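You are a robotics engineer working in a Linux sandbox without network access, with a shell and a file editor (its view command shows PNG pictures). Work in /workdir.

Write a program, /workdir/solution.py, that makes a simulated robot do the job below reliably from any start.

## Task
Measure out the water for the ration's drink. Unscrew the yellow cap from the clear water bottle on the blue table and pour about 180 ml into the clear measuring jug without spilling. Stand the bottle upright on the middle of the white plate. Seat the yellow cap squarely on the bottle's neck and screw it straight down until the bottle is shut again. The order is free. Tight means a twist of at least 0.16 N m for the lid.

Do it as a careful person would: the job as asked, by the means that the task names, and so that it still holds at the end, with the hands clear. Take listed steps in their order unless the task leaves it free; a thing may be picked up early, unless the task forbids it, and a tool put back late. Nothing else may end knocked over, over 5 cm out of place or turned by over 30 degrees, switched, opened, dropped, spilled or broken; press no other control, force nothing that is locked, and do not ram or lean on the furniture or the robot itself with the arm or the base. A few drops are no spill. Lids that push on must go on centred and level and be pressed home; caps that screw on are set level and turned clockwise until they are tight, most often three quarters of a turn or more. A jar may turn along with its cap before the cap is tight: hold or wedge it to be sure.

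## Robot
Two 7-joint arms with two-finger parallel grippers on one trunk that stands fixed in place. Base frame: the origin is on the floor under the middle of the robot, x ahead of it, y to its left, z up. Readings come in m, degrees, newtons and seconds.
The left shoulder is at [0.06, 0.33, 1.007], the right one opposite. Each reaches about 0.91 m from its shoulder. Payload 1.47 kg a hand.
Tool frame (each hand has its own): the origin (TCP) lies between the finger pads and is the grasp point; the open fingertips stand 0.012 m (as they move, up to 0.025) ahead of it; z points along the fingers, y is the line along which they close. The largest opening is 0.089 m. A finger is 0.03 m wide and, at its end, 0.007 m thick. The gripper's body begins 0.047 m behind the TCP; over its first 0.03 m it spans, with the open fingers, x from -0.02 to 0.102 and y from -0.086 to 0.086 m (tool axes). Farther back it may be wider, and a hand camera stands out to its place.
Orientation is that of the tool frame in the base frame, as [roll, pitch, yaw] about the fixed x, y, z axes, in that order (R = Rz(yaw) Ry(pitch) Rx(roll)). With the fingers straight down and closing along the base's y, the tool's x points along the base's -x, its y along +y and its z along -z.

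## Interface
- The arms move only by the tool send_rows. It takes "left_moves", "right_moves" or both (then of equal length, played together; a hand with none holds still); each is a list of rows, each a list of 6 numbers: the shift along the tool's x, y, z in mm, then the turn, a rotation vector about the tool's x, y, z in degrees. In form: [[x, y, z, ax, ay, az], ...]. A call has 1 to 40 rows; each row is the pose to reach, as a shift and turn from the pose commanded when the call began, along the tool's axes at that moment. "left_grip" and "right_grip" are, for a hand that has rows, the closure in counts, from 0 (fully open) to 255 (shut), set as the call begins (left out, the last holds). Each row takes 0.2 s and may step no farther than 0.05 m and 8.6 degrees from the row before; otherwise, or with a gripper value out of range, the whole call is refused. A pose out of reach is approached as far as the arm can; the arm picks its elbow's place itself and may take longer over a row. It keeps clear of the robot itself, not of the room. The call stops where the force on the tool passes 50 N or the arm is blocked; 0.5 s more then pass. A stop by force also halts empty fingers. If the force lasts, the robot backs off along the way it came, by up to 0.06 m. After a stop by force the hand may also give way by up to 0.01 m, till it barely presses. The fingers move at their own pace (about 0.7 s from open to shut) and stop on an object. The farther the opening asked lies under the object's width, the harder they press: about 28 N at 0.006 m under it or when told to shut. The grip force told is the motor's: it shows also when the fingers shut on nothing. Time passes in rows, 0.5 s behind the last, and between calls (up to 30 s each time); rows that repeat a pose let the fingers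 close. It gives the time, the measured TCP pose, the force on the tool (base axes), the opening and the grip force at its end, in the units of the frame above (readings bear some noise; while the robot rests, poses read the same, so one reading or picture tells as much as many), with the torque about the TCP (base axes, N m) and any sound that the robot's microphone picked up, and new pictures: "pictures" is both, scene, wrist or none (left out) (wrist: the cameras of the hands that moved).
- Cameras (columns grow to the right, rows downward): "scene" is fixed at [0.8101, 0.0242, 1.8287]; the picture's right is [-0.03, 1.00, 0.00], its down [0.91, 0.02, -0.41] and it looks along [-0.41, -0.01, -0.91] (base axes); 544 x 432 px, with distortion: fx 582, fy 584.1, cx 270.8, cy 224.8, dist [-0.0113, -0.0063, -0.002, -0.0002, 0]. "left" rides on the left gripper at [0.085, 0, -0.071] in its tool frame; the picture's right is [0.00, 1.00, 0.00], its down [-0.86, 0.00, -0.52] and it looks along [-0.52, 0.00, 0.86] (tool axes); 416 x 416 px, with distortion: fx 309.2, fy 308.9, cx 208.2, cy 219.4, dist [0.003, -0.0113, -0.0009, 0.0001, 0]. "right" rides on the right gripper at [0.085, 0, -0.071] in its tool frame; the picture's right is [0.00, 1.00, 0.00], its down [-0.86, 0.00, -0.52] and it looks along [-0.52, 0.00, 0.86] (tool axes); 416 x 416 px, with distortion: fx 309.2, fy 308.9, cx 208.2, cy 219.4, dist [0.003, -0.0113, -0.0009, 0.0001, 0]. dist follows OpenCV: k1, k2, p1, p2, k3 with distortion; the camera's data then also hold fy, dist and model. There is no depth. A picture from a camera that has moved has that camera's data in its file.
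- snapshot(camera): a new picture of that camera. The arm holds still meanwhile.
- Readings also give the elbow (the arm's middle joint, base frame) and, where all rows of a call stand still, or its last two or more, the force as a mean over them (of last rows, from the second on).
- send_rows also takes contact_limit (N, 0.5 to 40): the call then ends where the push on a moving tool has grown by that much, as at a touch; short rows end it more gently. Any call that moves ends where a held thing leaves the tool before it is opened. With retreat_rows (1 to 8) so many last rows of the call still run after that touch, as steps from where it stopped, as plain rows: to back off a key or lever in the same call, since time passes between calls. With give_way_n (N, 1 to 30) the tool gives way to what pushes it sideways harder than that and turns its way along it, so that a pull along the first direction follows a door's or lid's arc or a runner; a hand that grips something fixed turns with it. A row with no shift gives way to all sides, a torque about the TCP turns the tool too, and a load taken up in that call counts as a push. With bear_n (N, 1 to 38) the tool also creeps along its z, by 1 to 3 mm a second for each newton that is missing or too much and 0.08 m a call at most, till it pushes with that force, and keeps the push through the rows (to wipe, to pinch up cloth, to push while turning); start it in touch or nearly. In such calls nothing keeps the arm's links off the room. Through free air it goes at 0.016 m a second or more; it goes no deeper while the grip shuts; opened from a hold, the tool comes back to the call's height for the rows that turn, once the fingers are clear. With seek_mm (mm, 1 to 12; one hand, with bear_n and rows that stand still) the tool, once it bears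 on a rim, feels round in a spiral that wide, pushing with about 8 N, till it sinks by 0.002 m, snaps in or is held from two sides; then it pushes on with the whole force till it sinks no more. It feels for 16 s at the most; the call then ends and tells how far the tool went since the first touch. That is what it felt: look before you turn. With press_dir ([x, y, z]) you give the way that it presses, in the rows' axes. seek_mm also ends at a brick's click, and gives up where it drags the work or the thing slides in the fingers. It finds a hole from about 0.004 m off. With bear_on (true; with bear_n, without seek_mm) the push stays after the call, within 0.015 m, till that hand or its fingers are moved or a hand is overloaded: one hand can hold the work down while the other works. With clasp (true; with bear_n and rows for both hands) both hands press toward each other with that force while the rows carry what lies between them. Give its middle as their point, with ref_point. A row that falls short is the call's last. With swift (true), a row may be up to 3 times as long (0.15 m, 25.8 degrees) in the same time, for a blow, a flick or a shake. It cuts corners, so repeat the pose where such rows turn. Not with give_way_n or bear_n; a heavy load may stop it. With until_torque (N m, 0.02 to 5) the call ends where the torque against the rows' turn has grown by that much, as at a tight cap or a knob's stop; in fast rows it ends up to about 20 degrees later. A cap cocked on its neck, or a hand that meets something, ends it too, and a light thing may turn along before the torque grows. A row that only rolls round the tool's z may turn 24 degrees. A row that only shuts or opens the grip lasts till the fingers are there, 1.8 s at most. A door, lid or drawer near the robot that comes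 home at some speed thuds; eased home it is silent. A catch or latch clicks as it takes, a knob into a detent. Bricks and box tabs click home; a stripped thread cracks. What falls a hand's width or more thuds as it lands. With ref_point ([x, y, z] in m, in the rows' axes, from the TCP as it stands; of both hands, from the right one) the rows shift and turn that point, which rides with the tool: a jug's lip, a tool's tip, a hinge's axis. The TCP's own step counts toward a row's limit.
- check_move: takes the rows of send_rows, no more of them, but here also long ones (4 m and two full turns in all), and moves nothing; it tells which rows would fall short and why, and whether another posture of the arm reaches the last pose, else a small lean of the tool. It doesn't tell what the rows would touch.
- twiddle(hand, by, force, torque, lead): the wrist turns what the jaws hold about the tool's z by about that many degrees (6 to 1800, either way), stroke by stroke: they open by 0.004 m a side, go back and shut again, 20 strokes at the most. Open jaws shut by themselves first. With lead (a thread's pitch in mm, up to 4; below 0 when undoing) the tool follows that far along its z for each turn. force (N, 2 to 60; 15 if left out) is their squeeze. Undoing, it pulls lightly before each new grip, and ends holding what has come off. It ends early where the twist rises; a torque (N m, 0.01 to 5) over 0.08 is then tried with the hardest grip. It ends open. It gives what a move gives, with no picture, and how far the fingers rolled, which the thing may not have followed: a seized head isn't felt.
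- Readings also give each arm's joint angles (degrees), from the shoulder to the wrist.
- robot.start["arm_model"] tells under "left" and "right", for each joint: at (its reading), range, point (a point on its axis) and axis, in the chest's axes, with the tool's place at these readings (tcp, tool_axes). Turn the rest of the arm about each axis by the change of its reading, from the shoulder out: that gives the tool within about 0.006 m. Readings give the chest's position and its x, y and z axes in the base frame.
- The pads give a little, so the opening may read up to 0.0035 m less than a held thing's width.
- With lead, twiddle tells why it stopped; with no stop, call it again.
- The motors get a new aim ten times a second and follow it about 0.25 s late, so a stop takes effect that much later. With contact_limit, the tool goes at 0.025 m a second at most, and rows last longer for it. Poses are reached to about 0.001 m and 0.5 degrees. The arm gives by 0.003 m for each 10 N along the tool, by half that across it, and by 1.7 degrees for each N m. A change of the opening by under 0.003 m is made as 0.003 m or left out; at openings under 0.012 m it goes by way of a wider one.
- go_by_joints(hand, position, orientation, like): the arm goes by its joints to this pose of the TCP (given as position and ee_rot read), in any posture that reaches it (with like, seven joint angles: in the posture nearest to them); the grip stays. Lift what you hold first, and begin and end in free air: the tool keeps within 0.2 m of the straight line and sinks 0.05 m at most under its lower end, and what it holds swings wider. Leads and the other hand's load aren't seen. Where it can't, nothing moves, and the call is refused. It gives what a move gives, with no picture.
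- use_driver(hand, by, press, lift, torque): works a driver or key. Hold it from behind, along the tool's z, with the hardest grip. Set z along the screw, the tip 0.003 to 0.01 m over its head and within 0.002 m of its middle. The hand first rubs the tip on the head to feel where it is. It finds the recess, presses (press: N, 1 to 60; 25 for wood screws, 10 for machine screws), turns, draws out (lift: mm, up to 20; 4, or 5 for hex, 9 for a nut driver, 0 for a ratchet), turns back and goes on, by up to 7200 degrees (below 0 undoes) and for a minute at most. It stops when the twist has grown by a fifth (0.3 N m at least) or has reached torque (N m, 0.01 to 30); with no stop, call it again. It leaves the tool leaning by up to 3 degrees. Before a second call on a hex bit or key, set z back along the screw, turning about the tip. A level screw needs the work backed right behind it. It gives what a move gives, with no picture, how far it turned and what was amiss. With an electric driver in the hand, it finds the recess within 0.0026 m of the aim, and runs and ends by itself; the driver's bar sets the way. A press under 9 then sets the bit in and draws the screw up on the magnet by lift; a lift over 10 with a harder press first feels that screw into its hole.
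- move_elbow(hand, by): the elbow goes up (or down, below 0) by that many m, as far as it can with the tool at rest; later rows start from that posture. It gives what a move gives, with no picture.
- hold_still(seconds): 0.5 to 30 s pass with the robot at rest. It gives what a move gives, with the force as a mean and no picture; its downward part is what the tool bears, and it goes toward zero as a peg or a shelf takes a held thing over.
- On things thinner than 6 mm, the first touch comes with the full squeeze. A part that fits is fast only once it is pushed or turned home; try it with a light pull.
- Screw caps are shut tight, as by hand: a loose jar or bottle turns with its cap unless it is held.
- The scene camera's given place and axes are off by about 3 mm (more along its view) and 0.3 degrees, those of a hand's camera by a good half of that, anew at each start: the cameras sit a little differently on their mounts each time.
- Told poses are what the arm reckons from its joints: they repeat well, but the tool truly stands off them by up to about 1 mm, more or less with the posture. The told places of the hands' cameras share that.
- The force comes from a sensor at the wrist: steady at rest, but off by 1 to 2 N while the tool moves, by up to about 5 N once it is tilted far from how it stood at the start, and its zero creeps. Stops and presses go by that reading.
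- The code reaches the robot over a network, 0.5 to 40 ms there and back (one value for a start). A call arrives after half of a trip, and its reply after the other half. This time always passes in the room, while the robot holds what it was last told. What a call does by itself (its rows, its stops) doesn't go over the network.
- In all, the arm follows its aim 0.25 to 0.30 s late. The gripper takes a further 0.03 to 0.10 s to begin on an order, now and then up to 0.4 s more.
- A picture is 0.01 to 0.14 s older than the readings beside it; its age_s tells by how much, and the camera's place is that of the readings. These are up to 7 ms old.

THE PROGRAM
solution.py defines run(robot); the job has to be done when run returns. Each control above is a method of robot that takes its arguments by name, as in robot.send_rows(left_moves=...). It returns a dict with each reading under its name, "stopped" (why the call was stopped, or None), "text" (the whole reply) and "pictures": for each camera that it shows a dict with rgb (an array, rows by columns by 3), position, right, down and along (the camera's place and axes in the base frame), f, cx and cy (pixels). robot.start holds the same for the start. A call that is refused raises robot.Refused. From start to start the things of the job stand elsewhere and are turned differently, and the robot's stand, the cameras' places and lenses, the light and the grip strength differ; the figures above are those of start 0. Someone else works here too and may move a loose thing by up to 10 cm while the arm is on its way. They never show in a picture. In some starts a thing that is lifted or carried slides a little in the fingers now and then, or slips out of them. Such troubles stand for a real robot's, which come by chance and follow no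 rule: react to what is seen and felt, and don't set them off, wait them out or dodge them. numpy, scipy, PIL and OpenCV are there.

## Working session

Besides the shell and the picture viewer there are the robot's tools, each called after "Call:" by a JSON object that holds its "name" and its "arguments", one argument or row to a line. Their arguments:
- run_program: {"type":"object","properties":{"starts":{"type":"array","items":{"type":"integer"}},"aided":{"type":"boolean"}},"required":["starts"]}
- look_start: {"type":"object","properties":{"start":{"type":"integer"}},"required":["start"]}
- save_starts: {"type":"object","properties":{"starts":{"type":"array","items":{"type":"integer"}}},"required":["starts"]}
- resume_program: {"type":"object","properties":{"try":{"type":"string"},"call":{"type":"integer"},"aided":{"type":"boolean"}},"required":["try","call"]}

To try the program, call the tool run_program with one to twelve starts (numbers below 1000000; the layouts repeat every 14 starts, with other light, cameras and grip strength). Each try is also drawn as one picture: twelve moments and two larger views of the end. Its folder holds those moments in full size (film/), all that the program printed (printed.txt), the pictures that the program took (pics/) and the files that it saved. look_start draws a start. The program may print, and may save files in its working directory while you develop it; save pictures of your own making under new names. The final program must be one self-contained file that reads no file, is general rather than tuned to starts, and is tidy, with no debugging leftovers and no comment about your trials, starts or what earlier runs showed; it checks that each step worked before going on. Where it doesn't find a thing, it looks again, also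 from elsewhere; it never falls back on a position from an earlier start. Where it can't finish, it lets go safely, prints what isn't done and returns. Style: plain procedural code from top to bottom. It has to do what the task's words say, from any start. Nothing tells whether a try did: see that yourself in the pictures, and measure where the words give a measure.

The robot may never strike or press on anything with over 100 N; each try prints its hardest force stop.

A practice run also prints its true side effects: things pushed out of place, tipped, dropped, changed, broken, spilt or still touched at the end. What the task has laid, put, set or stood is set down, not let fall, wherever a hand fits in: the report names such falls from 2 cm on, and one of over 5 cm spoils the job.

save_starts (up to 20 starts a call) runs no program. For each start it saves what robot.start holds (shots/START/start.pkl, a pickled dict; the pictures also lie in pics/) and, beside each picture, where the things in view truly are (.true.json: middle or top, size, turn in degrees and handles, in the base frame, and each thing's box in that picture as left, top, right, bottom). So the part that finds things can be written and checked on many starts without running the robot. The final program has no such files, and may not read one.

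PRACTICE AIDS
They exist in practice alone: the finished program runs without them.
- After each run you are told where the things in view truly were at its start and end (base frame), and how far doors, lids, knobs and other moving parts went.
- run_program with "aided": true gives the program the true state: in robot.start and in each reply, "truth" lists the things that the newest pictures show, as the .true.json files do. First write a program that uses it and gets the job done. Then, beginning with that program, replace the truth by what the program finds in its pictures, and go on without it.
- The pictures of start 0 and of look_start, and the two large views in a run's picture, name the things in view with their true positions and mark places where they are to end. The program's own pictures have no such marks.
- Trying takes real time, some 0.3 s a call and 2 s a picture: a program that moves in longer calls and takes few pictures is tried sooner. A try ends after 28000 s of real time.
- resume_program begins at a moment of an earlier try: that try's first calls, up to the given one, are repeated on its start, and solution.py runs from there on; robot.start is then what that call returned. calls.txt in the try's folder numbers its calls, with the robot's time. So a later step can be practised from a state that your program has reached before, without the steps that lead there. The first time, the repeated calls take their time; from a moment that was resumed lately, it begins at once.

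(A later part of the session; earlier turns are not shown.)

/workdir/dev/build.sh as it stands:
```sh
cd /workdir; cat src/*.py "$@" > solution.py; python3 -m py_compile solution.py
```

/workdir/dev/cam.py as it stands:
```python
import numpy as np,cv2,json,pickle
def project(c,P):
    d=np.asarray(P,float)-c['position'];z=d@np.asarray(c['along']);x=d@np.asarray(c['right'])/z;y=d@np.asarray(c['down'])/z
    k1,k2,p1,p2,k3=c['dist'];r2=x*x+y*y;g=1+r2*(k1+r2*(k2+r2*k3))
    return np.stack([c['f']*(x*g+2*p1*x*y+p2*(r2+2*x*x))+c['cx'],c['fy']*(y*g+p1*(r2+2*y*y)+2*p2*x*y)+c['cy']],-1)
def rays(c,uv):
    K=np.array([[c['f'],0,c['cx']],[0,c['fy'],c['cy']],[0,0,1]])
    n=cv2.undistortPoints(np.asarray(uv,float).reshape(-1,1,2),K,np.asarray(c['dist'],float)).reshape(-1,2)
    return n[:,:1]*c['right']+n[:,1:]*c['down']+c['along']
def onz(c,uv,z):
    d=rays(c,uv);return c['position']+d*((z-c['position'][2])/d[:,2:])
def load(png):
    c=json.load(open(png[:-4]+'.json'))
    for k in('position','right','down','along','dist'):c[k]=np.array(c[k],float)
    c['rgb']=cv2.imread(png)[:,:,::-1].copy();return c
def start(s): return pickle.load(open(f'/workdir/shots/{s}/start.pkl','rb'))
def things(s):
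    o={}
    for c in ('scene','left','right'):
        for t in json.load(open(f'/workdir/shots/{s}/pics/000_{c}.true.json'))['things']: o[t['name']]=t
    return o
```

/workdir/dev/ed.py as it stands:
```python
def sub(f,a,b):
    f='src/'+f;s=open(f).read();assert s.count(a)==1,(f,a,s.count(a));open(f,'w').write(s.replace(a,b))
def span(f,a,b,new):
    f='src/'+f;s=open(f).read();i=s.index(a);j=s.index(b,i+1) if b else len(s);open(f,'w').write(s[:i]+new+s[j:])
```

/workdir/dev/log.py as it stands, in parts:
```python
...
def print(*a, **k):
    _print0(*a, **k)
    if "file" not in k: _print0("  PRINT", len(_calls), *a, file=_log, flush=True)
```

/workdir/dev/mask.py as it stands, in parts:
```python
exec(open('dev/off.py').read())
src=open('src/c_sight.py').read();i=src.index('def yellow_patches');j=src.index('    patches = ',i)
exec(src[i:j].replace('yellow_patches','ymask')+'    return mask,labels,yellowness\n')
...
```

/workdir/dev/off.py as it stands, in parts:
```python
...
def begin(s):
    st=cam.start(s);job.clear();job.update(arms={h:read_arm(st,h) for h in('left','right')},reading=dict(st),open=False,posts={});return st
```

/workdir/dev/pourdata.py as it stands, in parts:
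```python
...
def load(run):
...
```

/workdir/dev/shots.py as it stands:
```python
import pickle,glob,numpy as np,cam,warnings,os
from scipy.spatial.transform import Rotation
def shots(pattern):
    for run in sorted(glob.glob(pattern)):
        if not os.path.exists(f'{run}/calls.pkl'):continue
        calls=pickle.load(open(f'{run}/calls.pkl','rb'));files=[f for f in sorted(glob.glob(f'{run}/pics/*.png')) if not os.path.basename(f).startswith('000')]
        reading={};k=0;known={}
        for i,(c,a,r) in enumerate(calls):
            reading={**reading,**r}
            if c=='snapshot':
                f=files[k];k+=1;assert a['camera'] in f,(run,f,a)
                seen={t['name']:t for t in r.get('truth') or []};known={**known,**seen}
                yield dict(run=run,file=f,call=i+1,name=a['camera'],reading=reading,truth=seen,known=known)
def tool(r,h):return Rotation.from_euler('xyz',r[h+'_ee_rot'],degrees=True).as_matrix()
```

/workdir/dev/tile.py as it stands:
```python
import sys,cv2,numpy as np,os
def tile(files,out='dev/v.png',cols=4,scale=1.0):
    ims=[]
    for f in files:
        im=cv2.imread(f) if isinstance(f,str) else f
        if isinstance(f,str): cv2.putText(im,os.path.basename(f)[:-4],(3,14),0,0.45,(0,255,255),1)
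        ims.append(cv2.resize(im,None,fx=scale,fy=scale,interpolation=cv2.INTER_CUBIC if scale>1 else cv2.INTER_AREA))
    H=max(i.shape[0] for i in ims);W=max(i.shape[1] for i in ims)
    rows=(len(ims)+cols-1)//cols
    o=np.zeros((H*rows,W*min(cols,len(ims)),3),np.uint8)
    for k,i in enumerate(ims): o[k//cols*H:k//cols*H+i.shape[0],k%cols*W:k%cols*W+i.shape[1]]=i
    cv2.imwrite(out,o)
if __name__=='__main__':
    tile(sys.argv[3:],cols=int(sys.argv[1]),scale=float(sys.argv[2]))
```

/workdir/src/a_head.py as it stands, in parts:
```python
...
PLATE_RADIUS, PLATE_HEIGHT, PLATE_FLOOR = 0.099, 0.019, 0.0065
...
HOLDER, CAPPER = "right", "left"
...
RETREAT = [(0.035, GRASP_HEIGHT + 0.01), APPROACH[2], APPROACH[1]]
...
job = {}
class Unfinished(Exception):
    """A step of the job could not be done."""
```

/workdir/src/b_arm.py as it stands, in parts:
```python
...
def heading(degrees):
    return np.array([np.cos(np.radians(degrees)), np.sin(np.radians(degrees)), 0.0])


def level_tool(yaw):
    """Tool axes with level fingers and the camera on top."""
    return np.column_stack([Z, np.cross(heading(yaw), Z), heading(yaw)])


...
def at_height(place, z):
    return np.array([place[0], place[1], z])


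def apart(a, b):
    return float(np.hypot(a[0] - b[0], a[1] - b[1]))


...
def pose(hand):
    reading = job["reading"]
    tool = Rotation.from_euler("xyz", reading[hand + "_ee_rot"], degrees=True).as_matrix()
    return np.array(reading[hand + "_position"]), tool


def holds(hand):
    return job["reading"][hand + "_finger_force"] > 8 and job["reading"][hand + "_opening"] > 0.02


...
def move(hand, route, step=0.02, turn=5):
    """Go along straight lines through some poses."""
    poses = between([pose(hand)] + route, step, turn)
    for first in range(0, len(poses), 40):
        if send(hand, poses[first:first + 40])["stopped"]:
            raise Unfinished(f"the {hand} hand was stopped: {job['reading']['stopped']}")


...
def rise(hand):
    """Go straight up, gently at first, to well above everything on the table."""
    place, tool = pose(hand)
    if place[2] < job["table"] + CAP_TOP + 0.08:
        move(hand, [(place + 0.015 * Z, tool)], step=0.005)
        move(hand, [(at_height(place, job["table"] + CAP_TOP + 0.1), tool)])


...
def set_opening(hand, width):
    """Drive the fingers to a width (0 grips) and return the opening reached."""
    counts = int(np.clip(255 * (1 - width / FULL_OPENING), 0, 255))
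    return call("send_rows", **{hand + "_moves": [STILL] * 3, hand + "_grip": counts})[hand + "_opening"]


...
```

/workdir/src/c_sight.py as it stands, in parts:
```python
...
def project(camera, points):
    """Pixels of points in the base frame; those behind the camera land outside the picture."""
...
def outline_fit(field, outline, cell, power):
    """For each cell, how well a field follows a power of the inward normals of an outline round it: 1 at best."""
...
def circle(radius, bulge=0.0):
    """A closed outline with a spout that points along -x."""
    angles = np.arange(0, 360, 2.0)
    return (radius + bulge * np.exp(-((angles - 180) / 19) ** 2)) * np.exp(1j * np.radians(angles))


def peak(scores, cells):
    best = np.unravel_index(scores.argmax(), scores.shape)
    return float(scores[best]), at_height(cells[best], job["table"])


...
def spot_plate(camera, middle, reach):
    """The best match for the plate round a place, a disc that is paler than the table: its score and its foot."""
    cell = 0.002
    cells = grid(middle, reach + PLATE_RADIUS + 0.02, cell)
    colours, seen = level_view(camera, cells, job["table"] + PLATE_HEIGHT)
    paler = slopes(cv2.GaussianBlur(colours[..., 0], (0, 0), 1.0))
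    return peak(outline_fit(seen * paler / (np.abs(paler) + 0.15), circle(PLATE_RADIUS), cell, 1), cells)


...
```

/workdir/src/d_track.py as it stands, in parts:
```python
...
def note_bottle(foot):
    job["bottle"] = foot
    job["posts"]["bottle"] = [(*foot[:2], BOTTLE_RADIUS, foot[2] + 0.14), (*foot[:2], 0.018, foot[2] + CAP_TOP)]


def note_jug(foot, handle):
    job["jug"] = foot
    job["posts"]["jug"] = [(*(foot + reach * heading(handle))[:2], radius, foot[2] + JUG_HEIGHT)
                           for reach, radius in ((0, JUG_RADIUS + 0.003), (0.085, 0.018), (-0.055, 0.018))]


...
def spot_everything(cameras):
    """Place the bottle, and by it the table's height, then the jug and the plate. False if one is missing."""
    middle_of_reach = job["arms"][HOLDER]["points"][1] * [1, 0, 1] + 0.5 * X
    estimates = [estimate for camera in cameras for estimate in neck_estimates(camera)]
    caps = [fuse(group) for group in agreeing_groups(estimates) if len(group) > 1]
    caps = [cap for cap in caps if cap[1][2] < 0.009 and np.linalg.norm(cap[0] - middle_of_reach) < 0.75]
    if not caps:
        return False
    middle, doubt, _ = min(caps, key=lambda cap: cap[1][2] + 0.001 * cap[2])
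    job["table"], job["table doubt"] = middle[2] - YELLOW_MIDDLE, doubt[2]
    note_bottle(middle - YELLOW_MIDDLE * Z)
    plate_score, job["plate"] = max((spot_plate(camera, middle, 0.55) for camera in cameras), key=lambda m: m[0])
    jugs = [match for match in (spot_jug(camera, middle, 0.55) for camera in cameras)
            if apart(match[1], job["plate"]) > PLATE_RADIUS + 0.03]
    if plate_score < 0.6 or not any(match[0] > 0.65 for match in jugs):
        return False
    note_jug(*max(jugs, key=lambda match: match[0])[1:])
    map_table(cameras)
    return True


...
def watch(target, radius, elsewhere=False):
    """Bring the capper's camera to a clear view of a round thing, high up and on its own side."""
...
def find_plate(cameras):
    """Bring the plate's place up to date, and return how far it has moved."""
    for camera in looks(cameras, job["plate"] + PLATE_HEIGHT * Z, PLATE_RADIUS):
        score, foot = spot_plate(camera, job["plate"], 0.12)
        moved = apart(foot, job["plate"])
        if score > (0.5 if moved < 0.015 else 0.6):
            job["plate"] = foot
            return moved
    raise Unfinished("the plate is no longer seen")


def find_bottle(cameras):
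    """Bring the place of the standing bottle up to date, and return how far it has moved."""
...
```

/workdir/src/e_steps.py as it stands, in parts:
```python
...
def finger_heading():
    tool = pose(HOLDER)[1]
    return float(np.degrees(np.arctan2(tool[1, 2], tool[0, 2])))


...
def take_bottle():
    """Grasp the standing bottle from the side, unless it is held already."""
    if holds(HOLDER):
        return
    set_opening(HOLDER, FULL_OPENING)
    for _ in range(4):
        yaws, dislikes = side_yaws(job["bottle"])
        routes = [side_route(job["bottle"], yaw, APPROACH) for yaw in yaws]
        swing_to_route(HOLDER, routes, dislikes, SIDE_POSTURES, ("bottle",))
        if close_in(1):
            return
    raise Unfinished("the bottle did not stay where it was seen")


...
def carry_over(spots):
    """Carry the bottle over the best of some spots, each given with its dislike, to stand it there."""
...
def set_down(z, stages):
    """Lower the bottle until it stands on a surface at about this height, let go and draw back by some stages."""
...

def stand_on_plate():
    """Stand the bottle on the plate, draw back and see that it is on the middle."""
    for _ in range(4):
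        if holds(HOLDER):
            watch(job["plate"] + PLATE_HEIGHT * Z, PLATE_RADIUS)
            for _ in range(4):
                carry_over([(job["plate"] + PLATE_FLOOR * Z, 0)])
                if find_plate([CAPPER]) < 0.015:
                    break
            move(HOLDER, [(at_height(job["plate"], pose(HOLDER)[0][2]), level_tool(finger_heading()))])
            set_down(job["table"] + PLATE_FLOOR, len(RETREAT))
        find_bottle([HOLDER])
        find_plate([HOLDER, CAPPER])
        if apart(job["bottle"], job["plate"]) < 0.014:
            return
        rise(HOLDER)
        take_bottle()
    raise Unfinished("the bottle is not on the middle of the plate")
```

```bash
cd /workdir && python3 dev/t19.py '030_*'; for s in 19 24; do echo == $s; cat runs/030_start$s/log.txt | cut -c1-200; done
```

```text
1.5 0 C [381.54 306.46 231.37 165.64 108.55  58.73  27.54  10.04] k,g,tare,lean8 [14.97 -0.   15.83  0.18] cost 157.0 303
1.25 0 C [378.76 306.37 233.98 167.06 109.96  60.22  29.2   11.67] k,g,tare,lean8 [16.41 -0.   18.62  0.17] cost 147.9 303
exact [-1.3 -2.3  1.7  0.4  0.2 -0.3  0.7  0.1  0.5 -0.  -0.6]
runs/030_start17 W0 262 lean -0.07 poured 180 weigh res [-2. -9. -3. -3. 15.  2. -1.  2. -4.  2.]
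runs/030_start18 W0 232 lean 0.27 poured 178 weigh res [  3. -15.   1.   6. -10.  -2.   1.  -4.  -3.  -1.]
runs/030_start19 W0 258 lean -0.1 poured 179 weigh res [ 8.  2. -8. -8.  2.  0. -2.  9.  6. -9.]
runs/030_start20 W0 237 lean -0.05 poured 179 weigh res [10. -7. -8.  3.  0. -3. -4. -7. -1. 12.]
runs/030_start23 W0 266 lean 0.1 poured 182 weigh res [ -8.   2.  -6.  23. -19.   2.   5.   7.   1. -21.]
runs/030_start24 W0 279 lean -0.24 poured 176 weigh res [ 18. -31.   3.  10.   6.   9.  -7.  -1.   6.   0.]
runs/030_start25 W0 277 lean 0.09 poured 178 weigh res [  9.   4.  -7.   7. -21.   3.   2. -20.   4.   3.]
runs/030_start26 W0 310 lean -0.32 poured 173 weigh res [  5.  22.  11.  13. -55.   6.  11.  15. -12.  -3.]
1.25 None C [379.06 306.07 233.08 166.64 109.71  60.15  29.31  11.88] k,g,tare,lean8 [16.53  0.01 19.54  0.15] cost 147.2 303
1 0 C [374.32 305.3  236.28 167.62 110.44  60.76  29.96  12.24] k,g,tare,lean8 [17.44  0.   22.25  0.16] cost 158.1 303
1 None C [375.16 304.32 233.48 166.18 109.39  60.06  29.7   12.18] k,g,tare,lean8 [17.83  0.03 24.73  0.1 ] cost 151.7 303
== 19
watch 0-2 t 4.7 
    ~ true water bottle at [559. -66. 856.   0.] call 3
    ~ true lid at [559. -66. 960.   0.] call 3
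find_jug 2 jug err [-0.9 -0.8  9.4] 0.98 1.00 - 0.87 0.89 0.44 0.59 0.46 0.83 0.85
survey 0 bottle err [-3.9 -2.3  9.4] jug err [-0.9 -0.8  9.4] plate err [-4.9 -1.3  9.4]
find_bottle 10 bottle err [-0.9 -7.7  4.3] 1.00 -
find_jug 12 jug err [ 0.6 -0.8  4.3] 0.86
find_bottle 14 bottle err [-0.8 -1.1 -1.3] 1.00 - 0.98
find_jug 17 jug err [ 2.1 -0.8 -1.3] 0.86
find_bottle 19 bottle err [ 1.   0.8 -2.6] 0.96
find_bottle 21 bottle err [ 1.4  1.7 -2.8] 0.98
close_in 10-24 t 23.0 True L [  32    2  -20   76    1  104 -153] R [  39   48  -38  121  122  106 -152]
take_bottle 3-24 t 23.0 
carry 24-25 t 27.1  L [  32    2  -20   76    1  104 -153] R [  52   32  -36  130  141   84 -152]
   call 27 send_rows right t 37.1 STOP stopped in row 4 (right hand): touch  [0.5764, -0.0067, 0.8354] [1.6, -0.2, 0.1] [-0.14, 0.1, 0.18] 0.0601 None
set_down 25-29 t 41.0 
    ~ true water bottle at [576.  -7. 856.   0.] call 30
    ~ true lid at [576.  -7. 960.   0.] call 30
find_bottle 29 bottle err [ 1.9  1.1 -3.2] 0.98
find_bottle 31 bottle err [ 1.6  1.  -2.8] 0.96
close_in 29-34 t 46.2 True L [  32    2  -20   76    1  104 -153] R [  50   43  -33  126  146   90 -153]
stand_for_work 3-34 t 46.2 
    ~ true water bottle inhand [20. -1. -1.  0.] call 38
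centre_over_neck 34 bottle err [ 0.3 -0.1 -2.8] 0.98 1.00
   call 43 send_rows left t 62.9 STOP stopped in row 11 (left hand): touch  [0.5767, -0.0076, 0.9917] [0.1, 0.0, 0.7] [0.04, 0.02, 0.01] 0.0 None
feel_cap 40-45 t 65.4 0.9667
   call 48 twiddle left t 98.3 STOP it has come off its thread and is still held  [0.576, -0.007, 0.9845] [0.2, -0.1, -0.2] [0.02, 0.03, 0.0] 0.0307 -321.0
open_bottle 3-50 t 101.1  L [ 51  35 -32  57  18  93 165] R [  50   43  -33  126  146   90 -154]
take_bottle 50-50 t 101.1 
stand_for_work 50-50 t 101.1 
open_bottle 50-50 t 101.1  L [ 51  35 -32  57  18  93 165] R [  50   43  -33  126  146   90 -154]
weigh_bottle 50-80 t 135.3 274.8896
watch 80-82 t 137.6 
    ~ true lid inhand [-1.  0. 16. -0.] call 83
find_jug 82 jug err [0.6 3.7 0.2] 0.91
carry 83-85 t 147.7  L [ 25   2 -14  78  -1 102 146] R [  46   50  -32   74   96  126 -123]
find_jug 85 jug err [0.6 3.7 0.2] 0.91
find_jug 87 jug err [0.6 3.7 0.2] 0.81
find_mouth 89 from jug [-12.  -2.  -0.] -
bring_to_jug 80-89 t 152.7 
pour 89-118 t 186.1 276.1862
take_bottle 118-118 t 186.1 
carry 118-119 t 194.1  L [ 25   2 -14  78  -1 102 146] R [  45   42  -40  115  122   99 -142]
   call 121 send_rows right t 204.4 STOP stopped in row 6 (right hand): touch  [0.5784, -0.0031, 0.8356] [1.1, -0.1, 0.7] [-0.04, 0.0, 0.15] 0.0597 None
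set_down 119-123 t 208.6 
    ~ true water bottle at [578.  -6. 856.   0.] call 124
find_bottle 123 bottle err [ 0.  -2.4  0.2] 1.00
find_bottle 125 bottle err [ 0.5 -0.5  0.2] 1.00
close_in 123-128 t 213.4 True L [ 25   2 -14  78  -1 102 146] R [  42   51  -36  112  124  102 -147]
stand_for_work 118-128 t 213.4 
open_bottle 118-128 t 213.4  L [ 25   2 -14  78  -1 102 146] R [  42   51  -36  112  124  102 -147]
weigh_bottle 128-158 t 247.6 98.8787
  PRINT 158 By the bottle's weight, the jug holds 177 ml.
measure_out 50-158 t 247.6 
take_bottle 158-158 t 247.6 
stand_for_work 158-158 t 247.6 
open_bottle 158-158 t 247.6  L [ 25   2 -14  78  -1 102 146] R [  43   51  -36  112  125  102 -147]
    ~ true water bottle inhand [18. -0.  0. -0.] call 162
centre_over_neck 158 bottle err [-0.1  0.2  0.2] 1.00/0.41 1.00
   call 166 send_rows left t 262.3 STOP stopped in row 18 (left hand): touch  [0.5783, -0.0019, 0.9798] [0.2, -0.5, 0.6] [-0.04, 0.17, 0.0] 0.0307 None
seat_cap 158-171 t 267.8 
   call 172 twiddle left t 293.9 STOP the twist at the wrist rose to the torque asked for  [0.5788, -0.002, 0.9758] [-0.1, -0.3, -0.2] [0.07, 0.0, 0.0] 0.0459 253.0
   call 177 send_rows left t 302.2 STOP stopped in row 13 (left hand): touch  [0.5785, -0.0026, 0.9917] [-0.2, 0.3, 0.7] [-0.01, 0.02, 0.0] 0.0 None
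feel_cap 174-179 t 304.8 0.9667
shut_bottle 158-184 t 311.1 
watch 184-192 t 320.5 
carry 192-193 t 328.4  L [-13  27  13  60  36  83 102] R [  22   57  -42   90  150   73 -131]
    ~ true lid at [ 836. -327. 1036.    0.] call 194
find_plate 193 plate err [-2.9  6.7  0.2] 0.82
   call 197 send_rows right t 340.4 STOP stopped in row 10 (right hand): touch  [0.8392, -0.319, 0.845] [1.2, 0.6, 0.9] [-0.06, 0.1, 0.03] 0.0587 None
set_down 195-199 t 346.0 
    ~ true water bottle at [ 840. -318.  863.    0.] call 200
    ~ true lid at [ 840. -318.  966.    0.] call 200
find_bottle 199 bottle err [-4.  -2.8  0.7] 1.00
find_plate 200 plate err [-0.9 -1.3  0.2] 0.83
stand_on_plate 184-201 t 346.0 
  PRINT 201 The water is measured out, and the shut bottle stands on the plate.
  PRINT 201 calls 201 time 346.0
== 24
watch 0-2 t 5.0 
    ~ true water bottle at [571.  83. 856.   0.] call 3
    ~ true lid at [571.  83. 960.   0.] call 3
find_jug 2 jug err [-2.7 -4.1 -1.7] 1.00 0.96 1.00 0.86 0.87 0.37 0.79 0.42 0.59 0.85
survey 0 bottle err [-3.4 -2.3 -1.7] jug err [-2.7 -4.1 -1.7] plate err [-2.4  1.7 -1.7]
find_bottle 10 bottle err [ 0.4  4.3 -0.8] 1.00 -
find_jug 12 jug err [-2.7 -4.1 -0.8] 0.85
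find_bottle 14 bottle err [ 0.3  2.3 -0.4] 1.00 -
find_jug 16 jug err [-2.7 -4.1 -0.4] 0.84
find_bottle 18 bottle err [ 0.7  4.1 -0.6] 1.00
find_bottle 20 bottle err [ 1.1  4.4 -0.7] 0.94
close_in 10-23 t 22.9 True L [  16  -11  -23   91   -3  101 -141] R [  54   53  -36  110  138   94 -144]
take_bottle 3-23 t 22.9 
stand_for_work 3-23 t 22.9 
    ~ true water bottle inhand [20. -0. -4. -0.] call 27
centre_over_neck 23 bottle err [-0.   0.1 -0.7] 0.96 0.92
   call 32 send_rows left t 39.1 STOP stopped in row 14 (left hand): touch  [0.5713, 0.0829, 0.9908] [-0.1, 0.1, 0.6] [0.01, -0.01, 0.0] 0.0 None
feel_cap 29-34 t 41.4 0.9658
   call 37 twiddle left t 74.4 STOP it has come off its thread and is still held  [0.5707, 0.0826, 0.9841] [-0.1, -0.1, -0.4] [0.02, -0.03, 0.0] 0.0309 -321.0
open_bottle 3-39 t 77.1  L [ 40  19 -18  77   6  84 163] R [  54   53  -36  110  138   94 -144]
take_bottle 39-39 t 77.1 
stand_for_work 39-39 t 77.1 
open_bottle 39-39 t 77.1  L [ 40  19 -18  77   6  84 163] R [  54   53  -36  110  138   94 -144]
weigh_bottle 39-69 t 110.8 303.7717
watch 69-71 t 114.8 
    ~ true lid inhand [ 1.  0. 16.  0.] call 72
find_jug 71 jug err [-4.2  3.4 -0.7] 0.85
carry 72-73 t 123.7  L [ 11 -10 -19  90  -5 100 127] R [  79   40  -33   91  124   76 -125]
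find_jug 73 jug err [-4.2  3.4 -0.7] 0.84
find_jug 75 jug err [-4.2  4.9 -0.7] 0.67
find_mouth 77 from jug [-19.  -3.  -4.] -
bring_to_jug 69-77 t 128.5 
pour 77-107 t 162.1 300.3335
take_bottle 107-107 t 162.1 
carry 107-108 t 170.6  L [ 11 -10 -19  90  -5 100 127] R [  63   41  -40  119  145   82 -144]
   call 109 send_rows right t 178.8 STOP stopped in row 38 (right hand): touch  [0.5721, 0.0893, 0.8449] [-0.1, 0.3, 0.5] [-0.05, 0.04, -0.07] 0.0588 None
set_down 108-111 t 182.7 
    ~ true water bottle at [570.  85. 856.   0.] call 112
find_bottle 111 bottle err [ 1.9  3.6 -0.7] 1.00
find_bottle 113 bottle err [ 1.7  2.6 -0.7] 0.93/1.00
close_in 111-116 t 187.6 True L [ 11 -10 -19  90  -5 100 127] R [  60   50  -36  116  149   88 -147]
stand_for_work 107-116 t 187.6 
open_bottle 107-116 t 187.6  L [ 11 -10 -19  90  -5 100 127] R [  60   50  -36  116  149   88 -147]
weigh_bottle 116-146 t 221.4 123.0037
  PRINT 146 By the bottle's weight, the jug holds 177 ml.
measure_out 39-146 t 221.4 
take_bottle 146-146 t 221.4 
stand_for_work 146-146 t 221.4 
open_bottle 146-146 t 221.4  L [ 11 -10 -19  90  -5 100 126] R [  60   50  -36  115  149   87 -146]
    ~ true water bottle inhand [18. -1. -3.  0.] call 150
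    ~ true lid inhand [ 0.  1. 12. -0.] call 150
    ~ true lid inhand [-1. -0.  5. -0.] call 152
centre_over_neck 146 bottle err [ 0.4  0.4 -0.7] 1.00 1.00
   call 154 send_rows left t 238.6 STOP stopped in row 24 (left hand): touch  [0.5719, 0.0884, 0.9686] [-0.7, 0.1, 0.4] [0.05, 0.02, 0.0] 0.0309 None
seat_cap 146-159 t 244.0 
   call 160 twiddle left t 270.5 STOP the twist at the wrist rose to the torque asked for  [0.5722, 0.0884, 0.9748] [0.2, 0.1, 0.1] [-0.01, 0.02, 0.0] 0.046 229.0
   call 165 send_rows left t 278.6 STOP stopped in row 13 (left hand): touch  [0.5726, 0.0882, 0.9906] [0.1, -0.1, 0.5] [0.05, 0.05, 0.0] 0.0 None
feel_cap 162-167 t 281.1 0.9656
shut_bottle 146-172 t 287.1 
watch 172-184 t 301.3 
carry 184-185 t 309.4  L [-14  -9  43  79  13  80 166] R [  27   57  -50  102  145   91 -130]
    ~ true water bottle inhand [19. -1. -0. -0.] call 186
    ~ true lid at [ 772. -298. 1026.    0.] call 186
find_plate 185 plate err [-8.4  5.7 -0.7] 0.86
   call 189 send_rows right t 320.0 STOP stopped in row 4 (right hand): touch  [0.7662, -0.2935, 0.8436] [-0.2, 0.3, 0.7] [-0.01, 0.0, -0.08] 0.0588 None
set_down 187-191 t 325.5 
    ~ true water bottle at [ 766. -293.  863.    0.] call 192
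    ~ true lid at [ 766. -293.  966.    0.] call 192
find_bottle 191 bottle err [ 1.   0.8 -0.2] 1.00
find_plate 192 plate err [ 3.6  3.7 -0.7] 0.74
stand_on_plate 172-193 t 325.5 
  PRINT 193 The water is measured out, and the shut bottle stands on the plate.
  PRINT 193 calls 193 time 325.5
```

View /workdir/runs/030_start24/film.png

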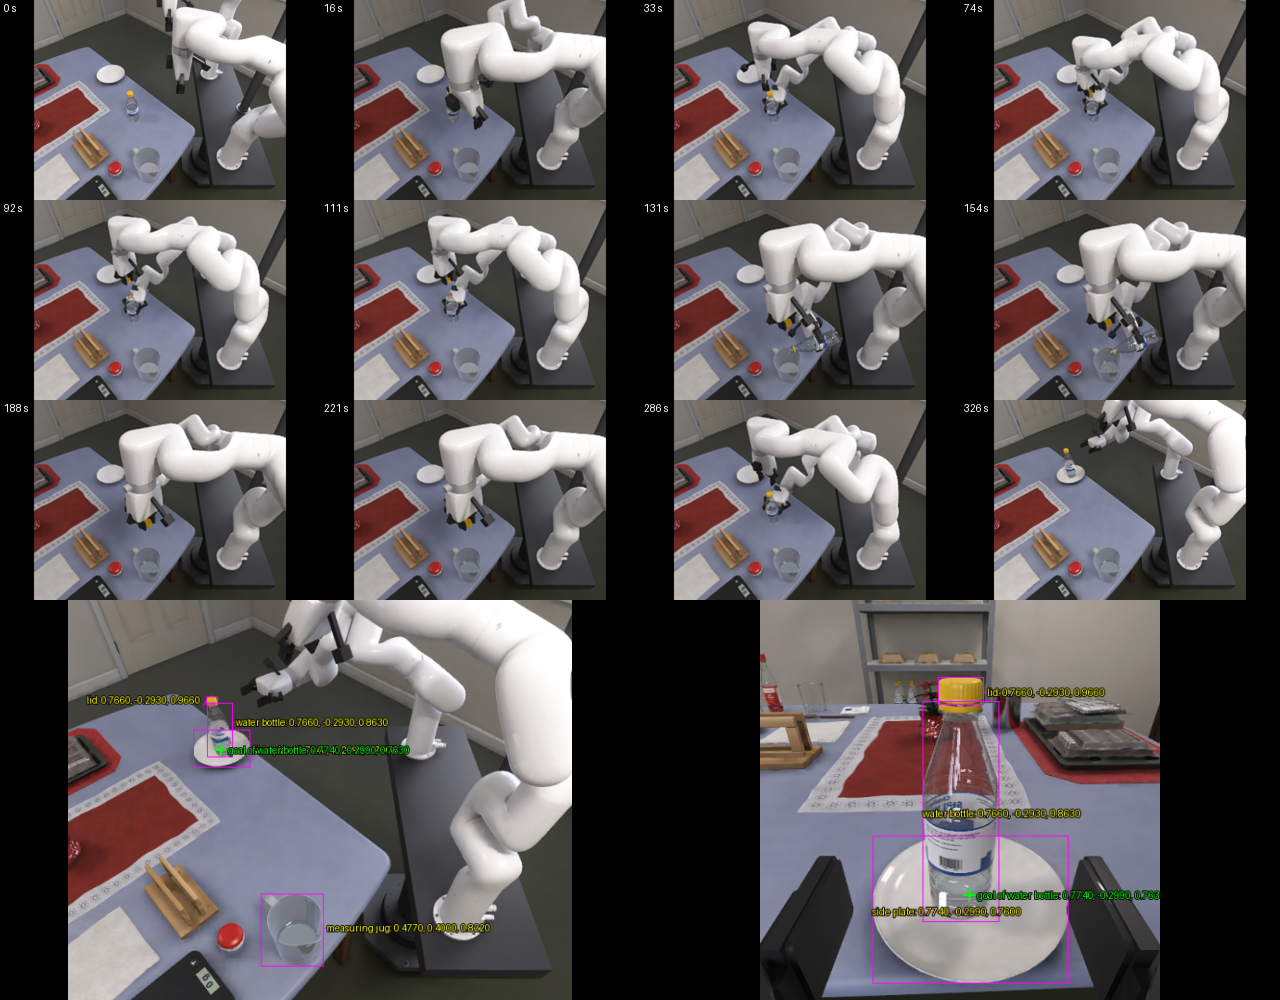

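```bash
cd /workdir && cat dev/off.py; cat dev/t27.py | head -40; ls runs/030_start24 runs/030_start24/pics | head -60
```

```text
import sys,time,glob,pickle;sys.path.insert(0,'dev')
import cam,tile
exec(''.join(open(f).read() for f in sorted(glob.glob('src/[a-y]_*.py'))))
np.set_printoptions(precision=3,suppress=True,linewidth=200)
def setq(h,q):
    p,R,_,_=chain(h,q);job['reading'][h+'_joint angles']=list(q);job['reading'][h+'_position']=list(p[0])
    with warnings.catch_warnings():
        warnings.simplefilter('ignore');job['reading'][h+'_ee_rot']=list(Rotation.from_matrix(R[0]).as_euler('xyz',degrees=True))
def begin(s):
    st=cam.start(s);job.clear();job.update(arms={h:read_arm(st,h) for h in('left','right')},reading=dict(st),open=False,posts={});return st
exec(open('dev/off.py').read())
from shots import *
begin(0);job['table']=0.7495
out={}
for s in shots(sys.argv[1]):
    if 'water bottle' not in s['truth']:continue
    r=s['reading'];b=s['truth']['water bottle'];l=s['known'].get('lid');c=cam.load(s['file'])
    opened='left_opening' in r and 0.028<r['left_opening']<0.034
    foot=np.array([*b['centre'][:2],b['foot_top_z'][0]])
    if b['tilt']>60:
        R=tool(r,'right');p=np.array(r['right_position']);nom=p+(RING_MIDDLE-GRASP_HEIGHT)*R[:,0];mid=np.array(b['centre'])+(RING_MIDDLE-0.1065)*R[:,0]
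        kind='tilted';f=sightings(c,RING_LENGTH,nom[2],R[:,[1,2,0]])
    elif b['tilt']>2 or foot[2]>0.76:continue
    elif opened:
        if s['name']=='scene':continue
        mid=foot+RING_MIDDLE*Z;above=c['position'][2]>mid[2]+0.12;kind='ring above' if above else 'ring side';f=sightings(c,RING_LENGTH,mid[2] if above else None)
    else:
        mid=foot+YELLOW_MIDDLE*Z;kind='cap '+s['name'];f=sightings(c,YELLOW_LENGTH)
    d=np.linalg.norm(mid-c['position']);px=project(c,mid)
    if not(20<px[0]<396 and 20<px[1]<396):continue
    f=[(np.linalg.norm(m-mid),q,m-mid) for m,q in f if np.linalg.norm(m-mid)<0.1]
    key=(kind,0 if d<0.11 else 1 if d<0.25 else 2)
    if f:
        _,q,e=min(f,key=lambda x:x[0]-0.01*x[1]);out.setdefault(key,[]).append([q,1000*np.linalg.norm(e),1000*e@(mid-c['position'])/d,sum(x[1]>0.75 for x in f if x[2] is not e)])
        if (q<0.75 or np.linalg.norm(e)>0.008) and key[1]<2:print(kind,s['file'],round(q,2),(1000*e).round(),round(d,2))
    else:out.setdefault(key,[]).append([0,np.nan,np.nan,0])
for k,v in sorted(out.items()):v=np.array(v);print(k,len(v),'missed',(v[:,0]==0).sum(),'false',v[:,3].sum(),'share',np.percentile(v[v[:,0]>0,0],[0,10,50]),'err',np.nanpercentile(v[:,1],[50,90,100]).round(1),'bias',np.nanmedian(v[:,2]).round(1))
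runs/030_start24:
calls.pkl
calls.txt
film
film.png
log.txt
pics
printed.txt
solution.py

runs/030_start24/pics:
000_left.json
000_left.png
000_right.json
000_right.png
000_scene.json
000_scene.png
004_left.json
004_left.png
013_right.json
013_right.png
014_left.json
014_left.png
015_left.json
015_left.png
018_right.json
018_right.png
019_left.json
019_left.png
020_left.json
020_left.png
022_right.json
022_right.png
024_right.json
024_right.png
032_left.json
032_left.png
035_left.json
035_left.png
087_left.json
087_left.png
090_left.json
090_left.png
092_left.json
092_left.png
093_left.json
093_left.png
134_right.json
134_right.png
136_right.json
136_right.png
176_left.json
176_left.png
178_left.json
178_left.png
216_left.json
216_left.png
223_right.json
223_right.png
224_right.json
```

```bash
cd /workdir && cat dev/shots.py; cat > dev/t28.py <<'EOF'
exec(open('dev/off.py').read())
from shots import *
begin(0);job['table']=0.7495
rows=[]
for s in shots(sys.argv[1]):
    if 'side plate' not in s['truth']:continue
    t=s['truth']['side plate'];c=cam.load(s['file']);mid=np.array([*t['centre'][:2],0.7495+PLATE_HEIGHT])
    px=project(c,mid)
    if not(40<px[0]<c['rgb'].shape[1]-40 and 40<px[1]<c['rgb'].shape[0]-40):continue
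    q,f=spot_plate(c,mid,0.06)
    if q<0.6:continue
    d=c['position']-mid;h=d[:2]/np.linalg.norm(d[:2]);e=(f-mid)[:2]
    rows.append([np.linalg.norm(d[:2])/d[2],np.linalg.norm(d),1000*e@h,1000*np.cross(h,e),q,{'left':0,'right':1,'scene':2}[s['name']]])
rows=np.array(rows);np.save('dev/plate_rows.npy',rows)
for n in range(3):
  for lo,hi in((0,.3),(.3,.6),(.6,1),(1,1.5),(1.5,3),(3,9)):
    m=rows[(rows[:,5]==n)&(rows[:,0]>=lo)&(rows[:,0]<hi)]
    if len(m):print(n,lo,hi,len(m),'dist',m[:,1].mean().round(2),'toward',m[:,2].mean().round(1),m[:,2].std().round(1),'side',m[:,3].mean().round(1),m[:,3].std().round(1),'q',m[:,4].mean().round(2))
EOF
python3 dev/t28.py 'runs/0[23][06789]*' 2>&1 | grep -v Warn; python3 dev/tile.py 3 1.2 runs/030_start24/pics/216_left.png runs/030_start24/pics/223_right.png runs/030_start24/pics/224_right.png
```

```text
import pickle,glob,numpy as np,cam,warnings,os
from scipy.spatial.transform import Rotation
def shots(pattern):
    for run in sorted(glob.glob(pattern)):
        if not os.path.exists(f'{run}/calls.pkl'):continue
        calls=pickle.load(open(f'{run}/calls.pkl','rb'));files=[f for f in sorted(glob.glob(f'{run}/pics/*.png')) if not os.path.basename(f).startswith('000')]
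        reading={};k=0;known={}
        for i,(c,a,r) in enumerate(calls):
            reading={**reading,**r}
            if c=='snapshot':
                f=files[k];k+=1;assert a['camera'] in f,(run,f,a)
                seen={t['name']:t for t in r.get('truth') or []};known={**known,**seen}
                yield dict(run=run,file=f,call=i+1,name=a['camera'],reading=reading,truth=seen,known=known)
def tool(r,h):return Rotation.from_euler('xyz',r[h+'_ee_rot'],degrees=True).as_matrix()
  rows.append([np.linalg.norm(d[:2])/d[2],np.linalg.norm(d),1000*e@h,1000*np.cross(h,e),q,{'left':0,'right':1,'scene':2}[s['name']]])
0 0.6 1 25 dist 0.63 toward -0.5 3.1 side 0.5 1.2 q 0.8
0 1 1.5 39 dist 0.68 toward 0.7 3.6 side 0.7 2.6 q 0.78
0 1.5 3 5 dist 0.78 toward 0.4 5.7 side 1.5 1.1 q 0.8
1 0.6 1 51 dist 0.35 toward -0.8 2.1 side -0.3 1.6 q 0.77
1 1 1.5 2 dist 0.52 toward -1.7 0.0 side -1.1 0.0 q 0.82
2 0 0.3 7 dist 1.15 toward 1.5 4.8 side 1.5 4.5 q 0.86
2 0.3 0.6 3 dist 1.22 toward -4.0 1.9 side -0.6 3.6 q 0.83
2 0.6 1 4 dist 1.7 toward -6.7 0.4 side -0.6 0.9 q 0.86
2 1 1.5 3 dist 1.69 toward 3.5 10.9 side 3.9 2.8 q 0.88
2 1.5 3 1 dist 2.07 toward -30.6 0.0 side -6.5 0.0 q 0.71
```

View /workdir/dev/v.png

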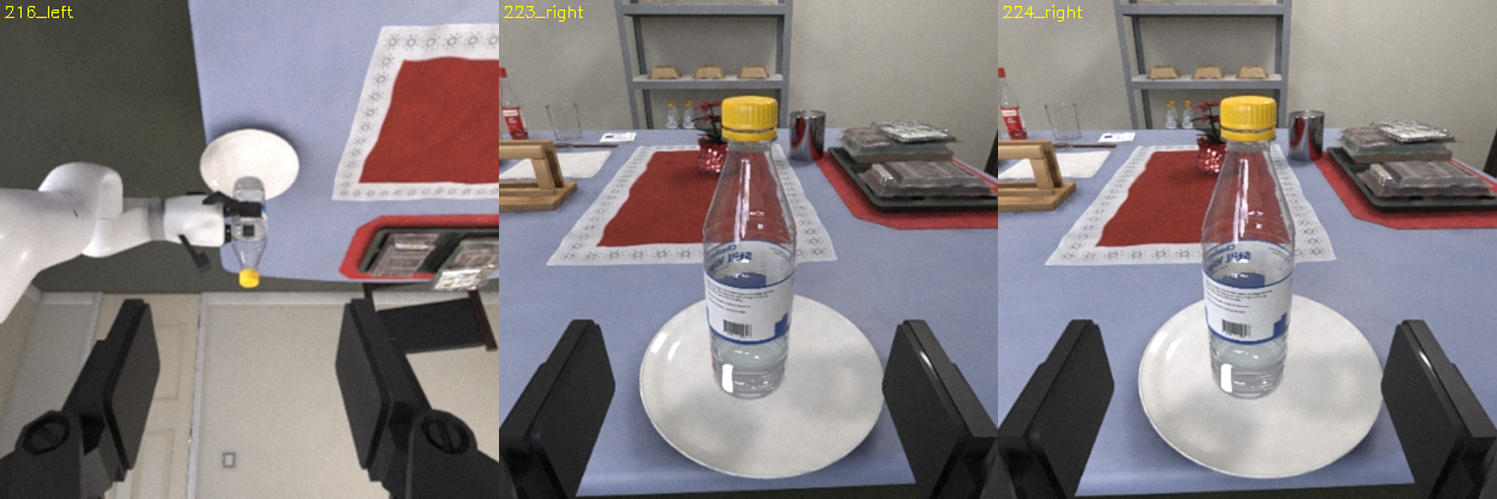

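```bash
cd /workdir && cat > /tmp/e.py <<'EOF'
exec(open('dev/ed.py').read())
sub('src/c_sight.py','''    """The best match for the plate round a place, a disc that is paler than the table: its score and its foot."""''',
'''    """The best match for the plate, a disc paler than the table: its score, its foot and the weight of this view."""''')
sub('src/c_sight.py','''    return peak(outline_fit(seen * paler / (np.abs(paler) + 0.15), circle(PLATE_RADIUS), cell, 1), cells)
''','''    score, foot = peak(outline_fit(seen * paler / (np.abs(paler) + 0.15), circle(PLATE_RADIUS), cell, 1), cells)
    sight = camera["position"] - foot
    return score, foot, (sight[2] / (sight @ sight)) ** 2
''')
sub('src/d_track.py','''    plate_score, job["plate"] = max((spot_plate(camera, middle, 0.55) for camera in cameras), key=lambda m: m[0])
''','''    plates = [spot_plate(camera, middle, 0.55) for camera in cameras]
    plate_score, job["plate"], job["plate weight"] = max(plates, key=lambda match: match[0])
''')
sub('src/d_track.py','''        score, foot = spot_plate(camera, job["plate"], 0.12)
        moved = apart(foot, job["plate"])
        if score > (0.5 if moved < 0.015 else 0.6):
            job["plate"] = foot
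            return moved
''','''        score, foot, weight = spot_plate(camera, job["plate"], 0.12)
        moved = apart(foot, job["plate"])
        if score > (0.5 if moved < 0.02 else 0.6):
            job["plate weight"] = weight + job["plate weight"] * (moved < 0.02)
            job["plate"] = at_height(job["plate"] + (foot - job["plate"]) * weight / job["plate weight"], job["table"])
            return moved
''')
sub('src/e_steps.py','if find_plate([CAPPER]) < 0.015:','if find_plate([CAPPER]) < 0.02:')
sub('src/e_steps.py','''    for _ in range(4):
        if holds(HOLDER):
            watch(''','''    for tolerance in (0.011, 0.014, 0.02):
        if not holds(HOLDER):
            rise(HOLDER)
            take_bottle()
        if True:
            watch(''')
span('src/e_steps.py','def stand_on_plate():',None,'''def stand_on_plate():
    """Stand the bottle on the plate, draw back and see that it is on the middle."""
    for tolerance in (0.011, 0.014, 0.02):
        take_bottle()
        watch(job["plate"] + PLATE_HEIGHT * Z, PLATE_RADIUS)
        for _ in range(4):
            carry_over([(job["plate"] + PLATE_FLOOR * Z, 0)])
            if find_plate([CAPPER]) < 0.02:
                break
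        move(HOLDER, [(at_height(job["plate"], pose(HOLDER)[0][2]), level_tool(finger_heading()))])
        set_down(job["table"] + PLATE_FLOOR, len(RETREAT))
        find_bottle([HOLDER])
        find_plate([HOLDER, CAPPER])
        if apart(job["bottle"], job["plate"]) < tolerance:
            return
        rise(HOLDER)
    raise Unfinished("the bottle is not on the middle of the plate")
''')
EOF
python3 /tmp/e.py && cat dev/ed.py && cat > dev/fault.py <<'EOF'


# ======== fault injection (development only)
FAULTS = None
_faults = set()
def _fire(name):
    if name in _faults:
        _faults.discard(name); print("FAULT", name); return True
def _after(name, action):
    f = globals()[name]
    def g(*a, **k):
        out = f(*a, **k); action(); return out
    globals()[name] = g
def _before(name, action):
    f = globals()[name]
    def g(*a, **k):
        action(); return f(*a, **k)
    globals()[name] = g
def _shift():
    return 0.1 * heading(_rng.uniform(0, 360))
def _a1():
    if _fire("bottle moved"): note_bottle(job["bottle"] + _shift())
    if _fire("plate moved"): job["plate"] = job["plate"] + _shift()
_after("survey", _a1)
def _a2():
    if _fire("jug moved"): note_jug(job["jug"] + _shift(), 0)
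_before("bring_to_jug", _a2)
def _a3():
    if _fire("cap drop late"): set_opening(CAPPER, 0.04)
_after("pour", _a3)
def _a4():
    if _fire("cap drop early"):
        set_opening(CAPPER, 0.04); raise Unfinished("injected")
_after("open_bottle", _a4)
def _a5():
    if not job["open"] and "full weight" in job and _fire("bottle drop plate"):
        set_opening(HOLDER, 0.075); raise Unfinished("injected")
    if not job["open"] and "full weight" not in job and _fire("bottle drop first"):
        set_opening(HOLDER, 0.075); raise Unfinished("injected")
_after("carry", _a5)
def _a6():
    if _fire("plate biased"): job["plate"] = job["plate"] + 0.018 * X; job["plate weight"] = 2.0
_before("stand_on_plate", _a6)
_run1 = run
def run(robot):
    global _rng
    b = [t for t in robot.start["truth"] if t["name"] == "water bottle"][0]["centre"]
    _rng = np.random.default_rng(int(1e4 * abs(robot.start["left_position"][2])))
    key = min(PLAN, key=lambda k: apart(k, b))
    _faults.update(PLAN[key]); _run1(robot)
EOF
cat > dev/plan.py <<'EOF'
PLAN = {(0.559, -0.066): ["bottle moved", "cap drop late"], (0.402, -0.421): ["plate moved", "jug moved", "cap drop early"],
        (0.729, -0.121): ["bottle drop first", "plate biased"], (0.59, 0.045): ["bottle moved", "jug moved", "bottle drop plate"],
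        (0.571, 0.083): ["plate moved", "cap drop late"], (0.518, -0.005): ["bottle moved", "cap drop early", "plate biased"]}
EOF
sh dev/build.sh dev/log.py dev/fault.py dev/plan.py && echo ok
```

```text
okTraceback (most recent call last):
  File "/tmp/e.py", line 2, in <module>
    sub('src/c_sight.py','''    """The best match for the plate round a place, a disc that is paler than the table: its score and its foot."""''',
    ~~~^^^^^^^^^^^^^^^^^^^^^^^^^^^^^^^^^^^^^^^^^^^^^^^^^^^^^^^^^^^^^^^^^^^^^^^^^^^^^^^^^^^^^^^^^^^^^^^^^^^^^^^^^^^^^^^^^^^^^^^^^^^^^^^^^^^^^^^^^^^
    '''    """The best match for the plate, a disc paler than the table: its score, its foot and the weight of this view."""''')
    ^^^^^^^^^^^^^^^^^^^^^^^^^^^^^^^^^^^^^^^^^^^^^^^^^^^^^^^^^^^^^^^^^^^^^^^^^^^^^^^^^^^^^^^^^^^^^^^^^^^^^^^^^^^^^^^^^^^^^^^^^^^^
  File "<string>", line 2, in sub
FileNotFoundError: [Errno 2] No such file or directory: 'src/src/c_sight.py'
cat: dev/fault.py: No such file or directory
```

```bash
cd /workdir && cat dev/ed.py && sed -i "s#'src/#'#g" /tmp/e.py && python3 /tmp/e.py && cat > dev/fault.py <<'EOF'


# ======== fault injection (development only)
_faults = set()
def _fire(name):
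    if name in _faults:
        _faults.discard(name); print("FAULT", name); return True
def _after(name, action):
    f = globals()[name]
    def g(*a, **k):
        out = f(*a, **k); action(); return out
    globals()[name] = g
def _before(name, action):
    f = globals()[name]
    def g(*a, **k):
        action(); return f(*a, **k)
    globals()[name] = g
def _shift():
    return 0.1 * heading(_rng.uniform(0, 360))
def _a1():
    if _fire("bottle moved"): note_bottle(job["bottle"] + _shift())
    if _fire("plate moved"): job["plate"] = job["plate"] + _shift()
_after("survey", _a1)
def _a2():
    if _fire("jug moved"): note_jug(job["jug"] + _shift(), 0)
_before("bring_to_jug", _a2)
def _a3():
    if _fire("cap drop late"): set_opening(CAPPER, 0.04)
_after("pour", _a3)
def _a4():
    if _fire("cap drop early"):
        set_opening(CAPPER, 0.04); raise Unfinished("injected")
_after("open_bottle", _a4)
def _a5():
    if not job["open"] and "full weight" in job and _fire("bottle drop plate"):
        set_opening(HOLDER, 0.075); raise Unfinished("injected")
    if not job["open"] and "full weight" not in job and _fire("bottle drop first"):
        set_opening(HOLDER, 0.075); raise Unfinished("injected")
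_after("carry", _a5)
def _a6():
    if _fire("plate biased"): job["plate"] = job["plate"] + 0.018 * X; job["plate weight"] = 2.0
_before("stand_on_plate", _a6)
_run1 = run
def run(robot):
    global _rng
    b = [t for t in robot.start["truth"] if t["name"] == "water bottle"][0]["centre"]
    _rng = np.random.default_rng(int(1e4 * abs(robot.start["left_position"][2])))
    key = min(PLAN, key=lambda k: apart(k, b))
    _faults.update(PLAN[key]); _run1(robot)
EOF
sh dev/build.sh dev/log.py dev/fault.py dev/plan.py && grep -n "plate weight" solution.py && tail -30 src/e_steps.py
```

```text
def sub(f,a,b):
    f='src/'+f;s=open(f).read();assert s.count(a)==1,(f,a,s.count(a));open(f,'w').write(s.replace(a,b))
def span(f,a,b,new):
    f='src/'+f;s=open(f).read();i=s.index(a);j=s.index(b,i+1) if b else len(s);open(f,'w').write(s[:i]+new+s[j:])
572:    plate_score, job["plate"], job["plate weight"] = max(plates, key=lambda match: match[0])
648:            job["plate weight"] = weight + job["plate weight"] * (moved < 0.02)
649:            job["plate"] = at_height(job["plate"] + (foot - job["plate"]) * weight / job["plate weight"], job["table"])
1236:    if _fire("plate biased"): job["plate"] = job["plate"] + 0.018 * X; job["plate weight"] = 2.0
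            print(f"By the bottle's weight, the jug holds {poured:.0f} ml.")
            return
        bring_to_jug(weight)
        first = "full weight" not in job
        job.setdefault("full weight", weight)
        weight = pour(weight, WANTED_ML - poured)
        if first:
            job["full weight"] = weight
    raise Unfinished("too little water came out")


# ---------------------------------------------------------------- the plate

def stand_on_plate():
    """Stand the bottle on the plate, draw back and see that it is on the middle."""
    for tolerance in (0.011, 0.014, 0.02):
        take_bottle()
        watch(job["plate"] + PLATE_HEIGHT * Z, PLATE_RADIUS)
        for _ in range(4):
            carry_over([(job["plate"] + PLATE_FLOOR * Z, 0)])
            if find_plate([CAPPER]) < 0.02:
                break
        move(HOLDER, [(at_height(job["plate"], pose(HOLDER)[0][2]), level_tool(finger_heading()))])
        set_down(job["table"] + PLATE_FLOOR, len(RETREAT))
        find_bottle([HOLDER])
        find_plate([HOLDER, CAPPER])
        if apart(job["bottle"], job["plate"]) < tolerance:
            return
        rise(HOLDER)
    raise Unfinished("the bottle is not on the middle of the plate")
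```

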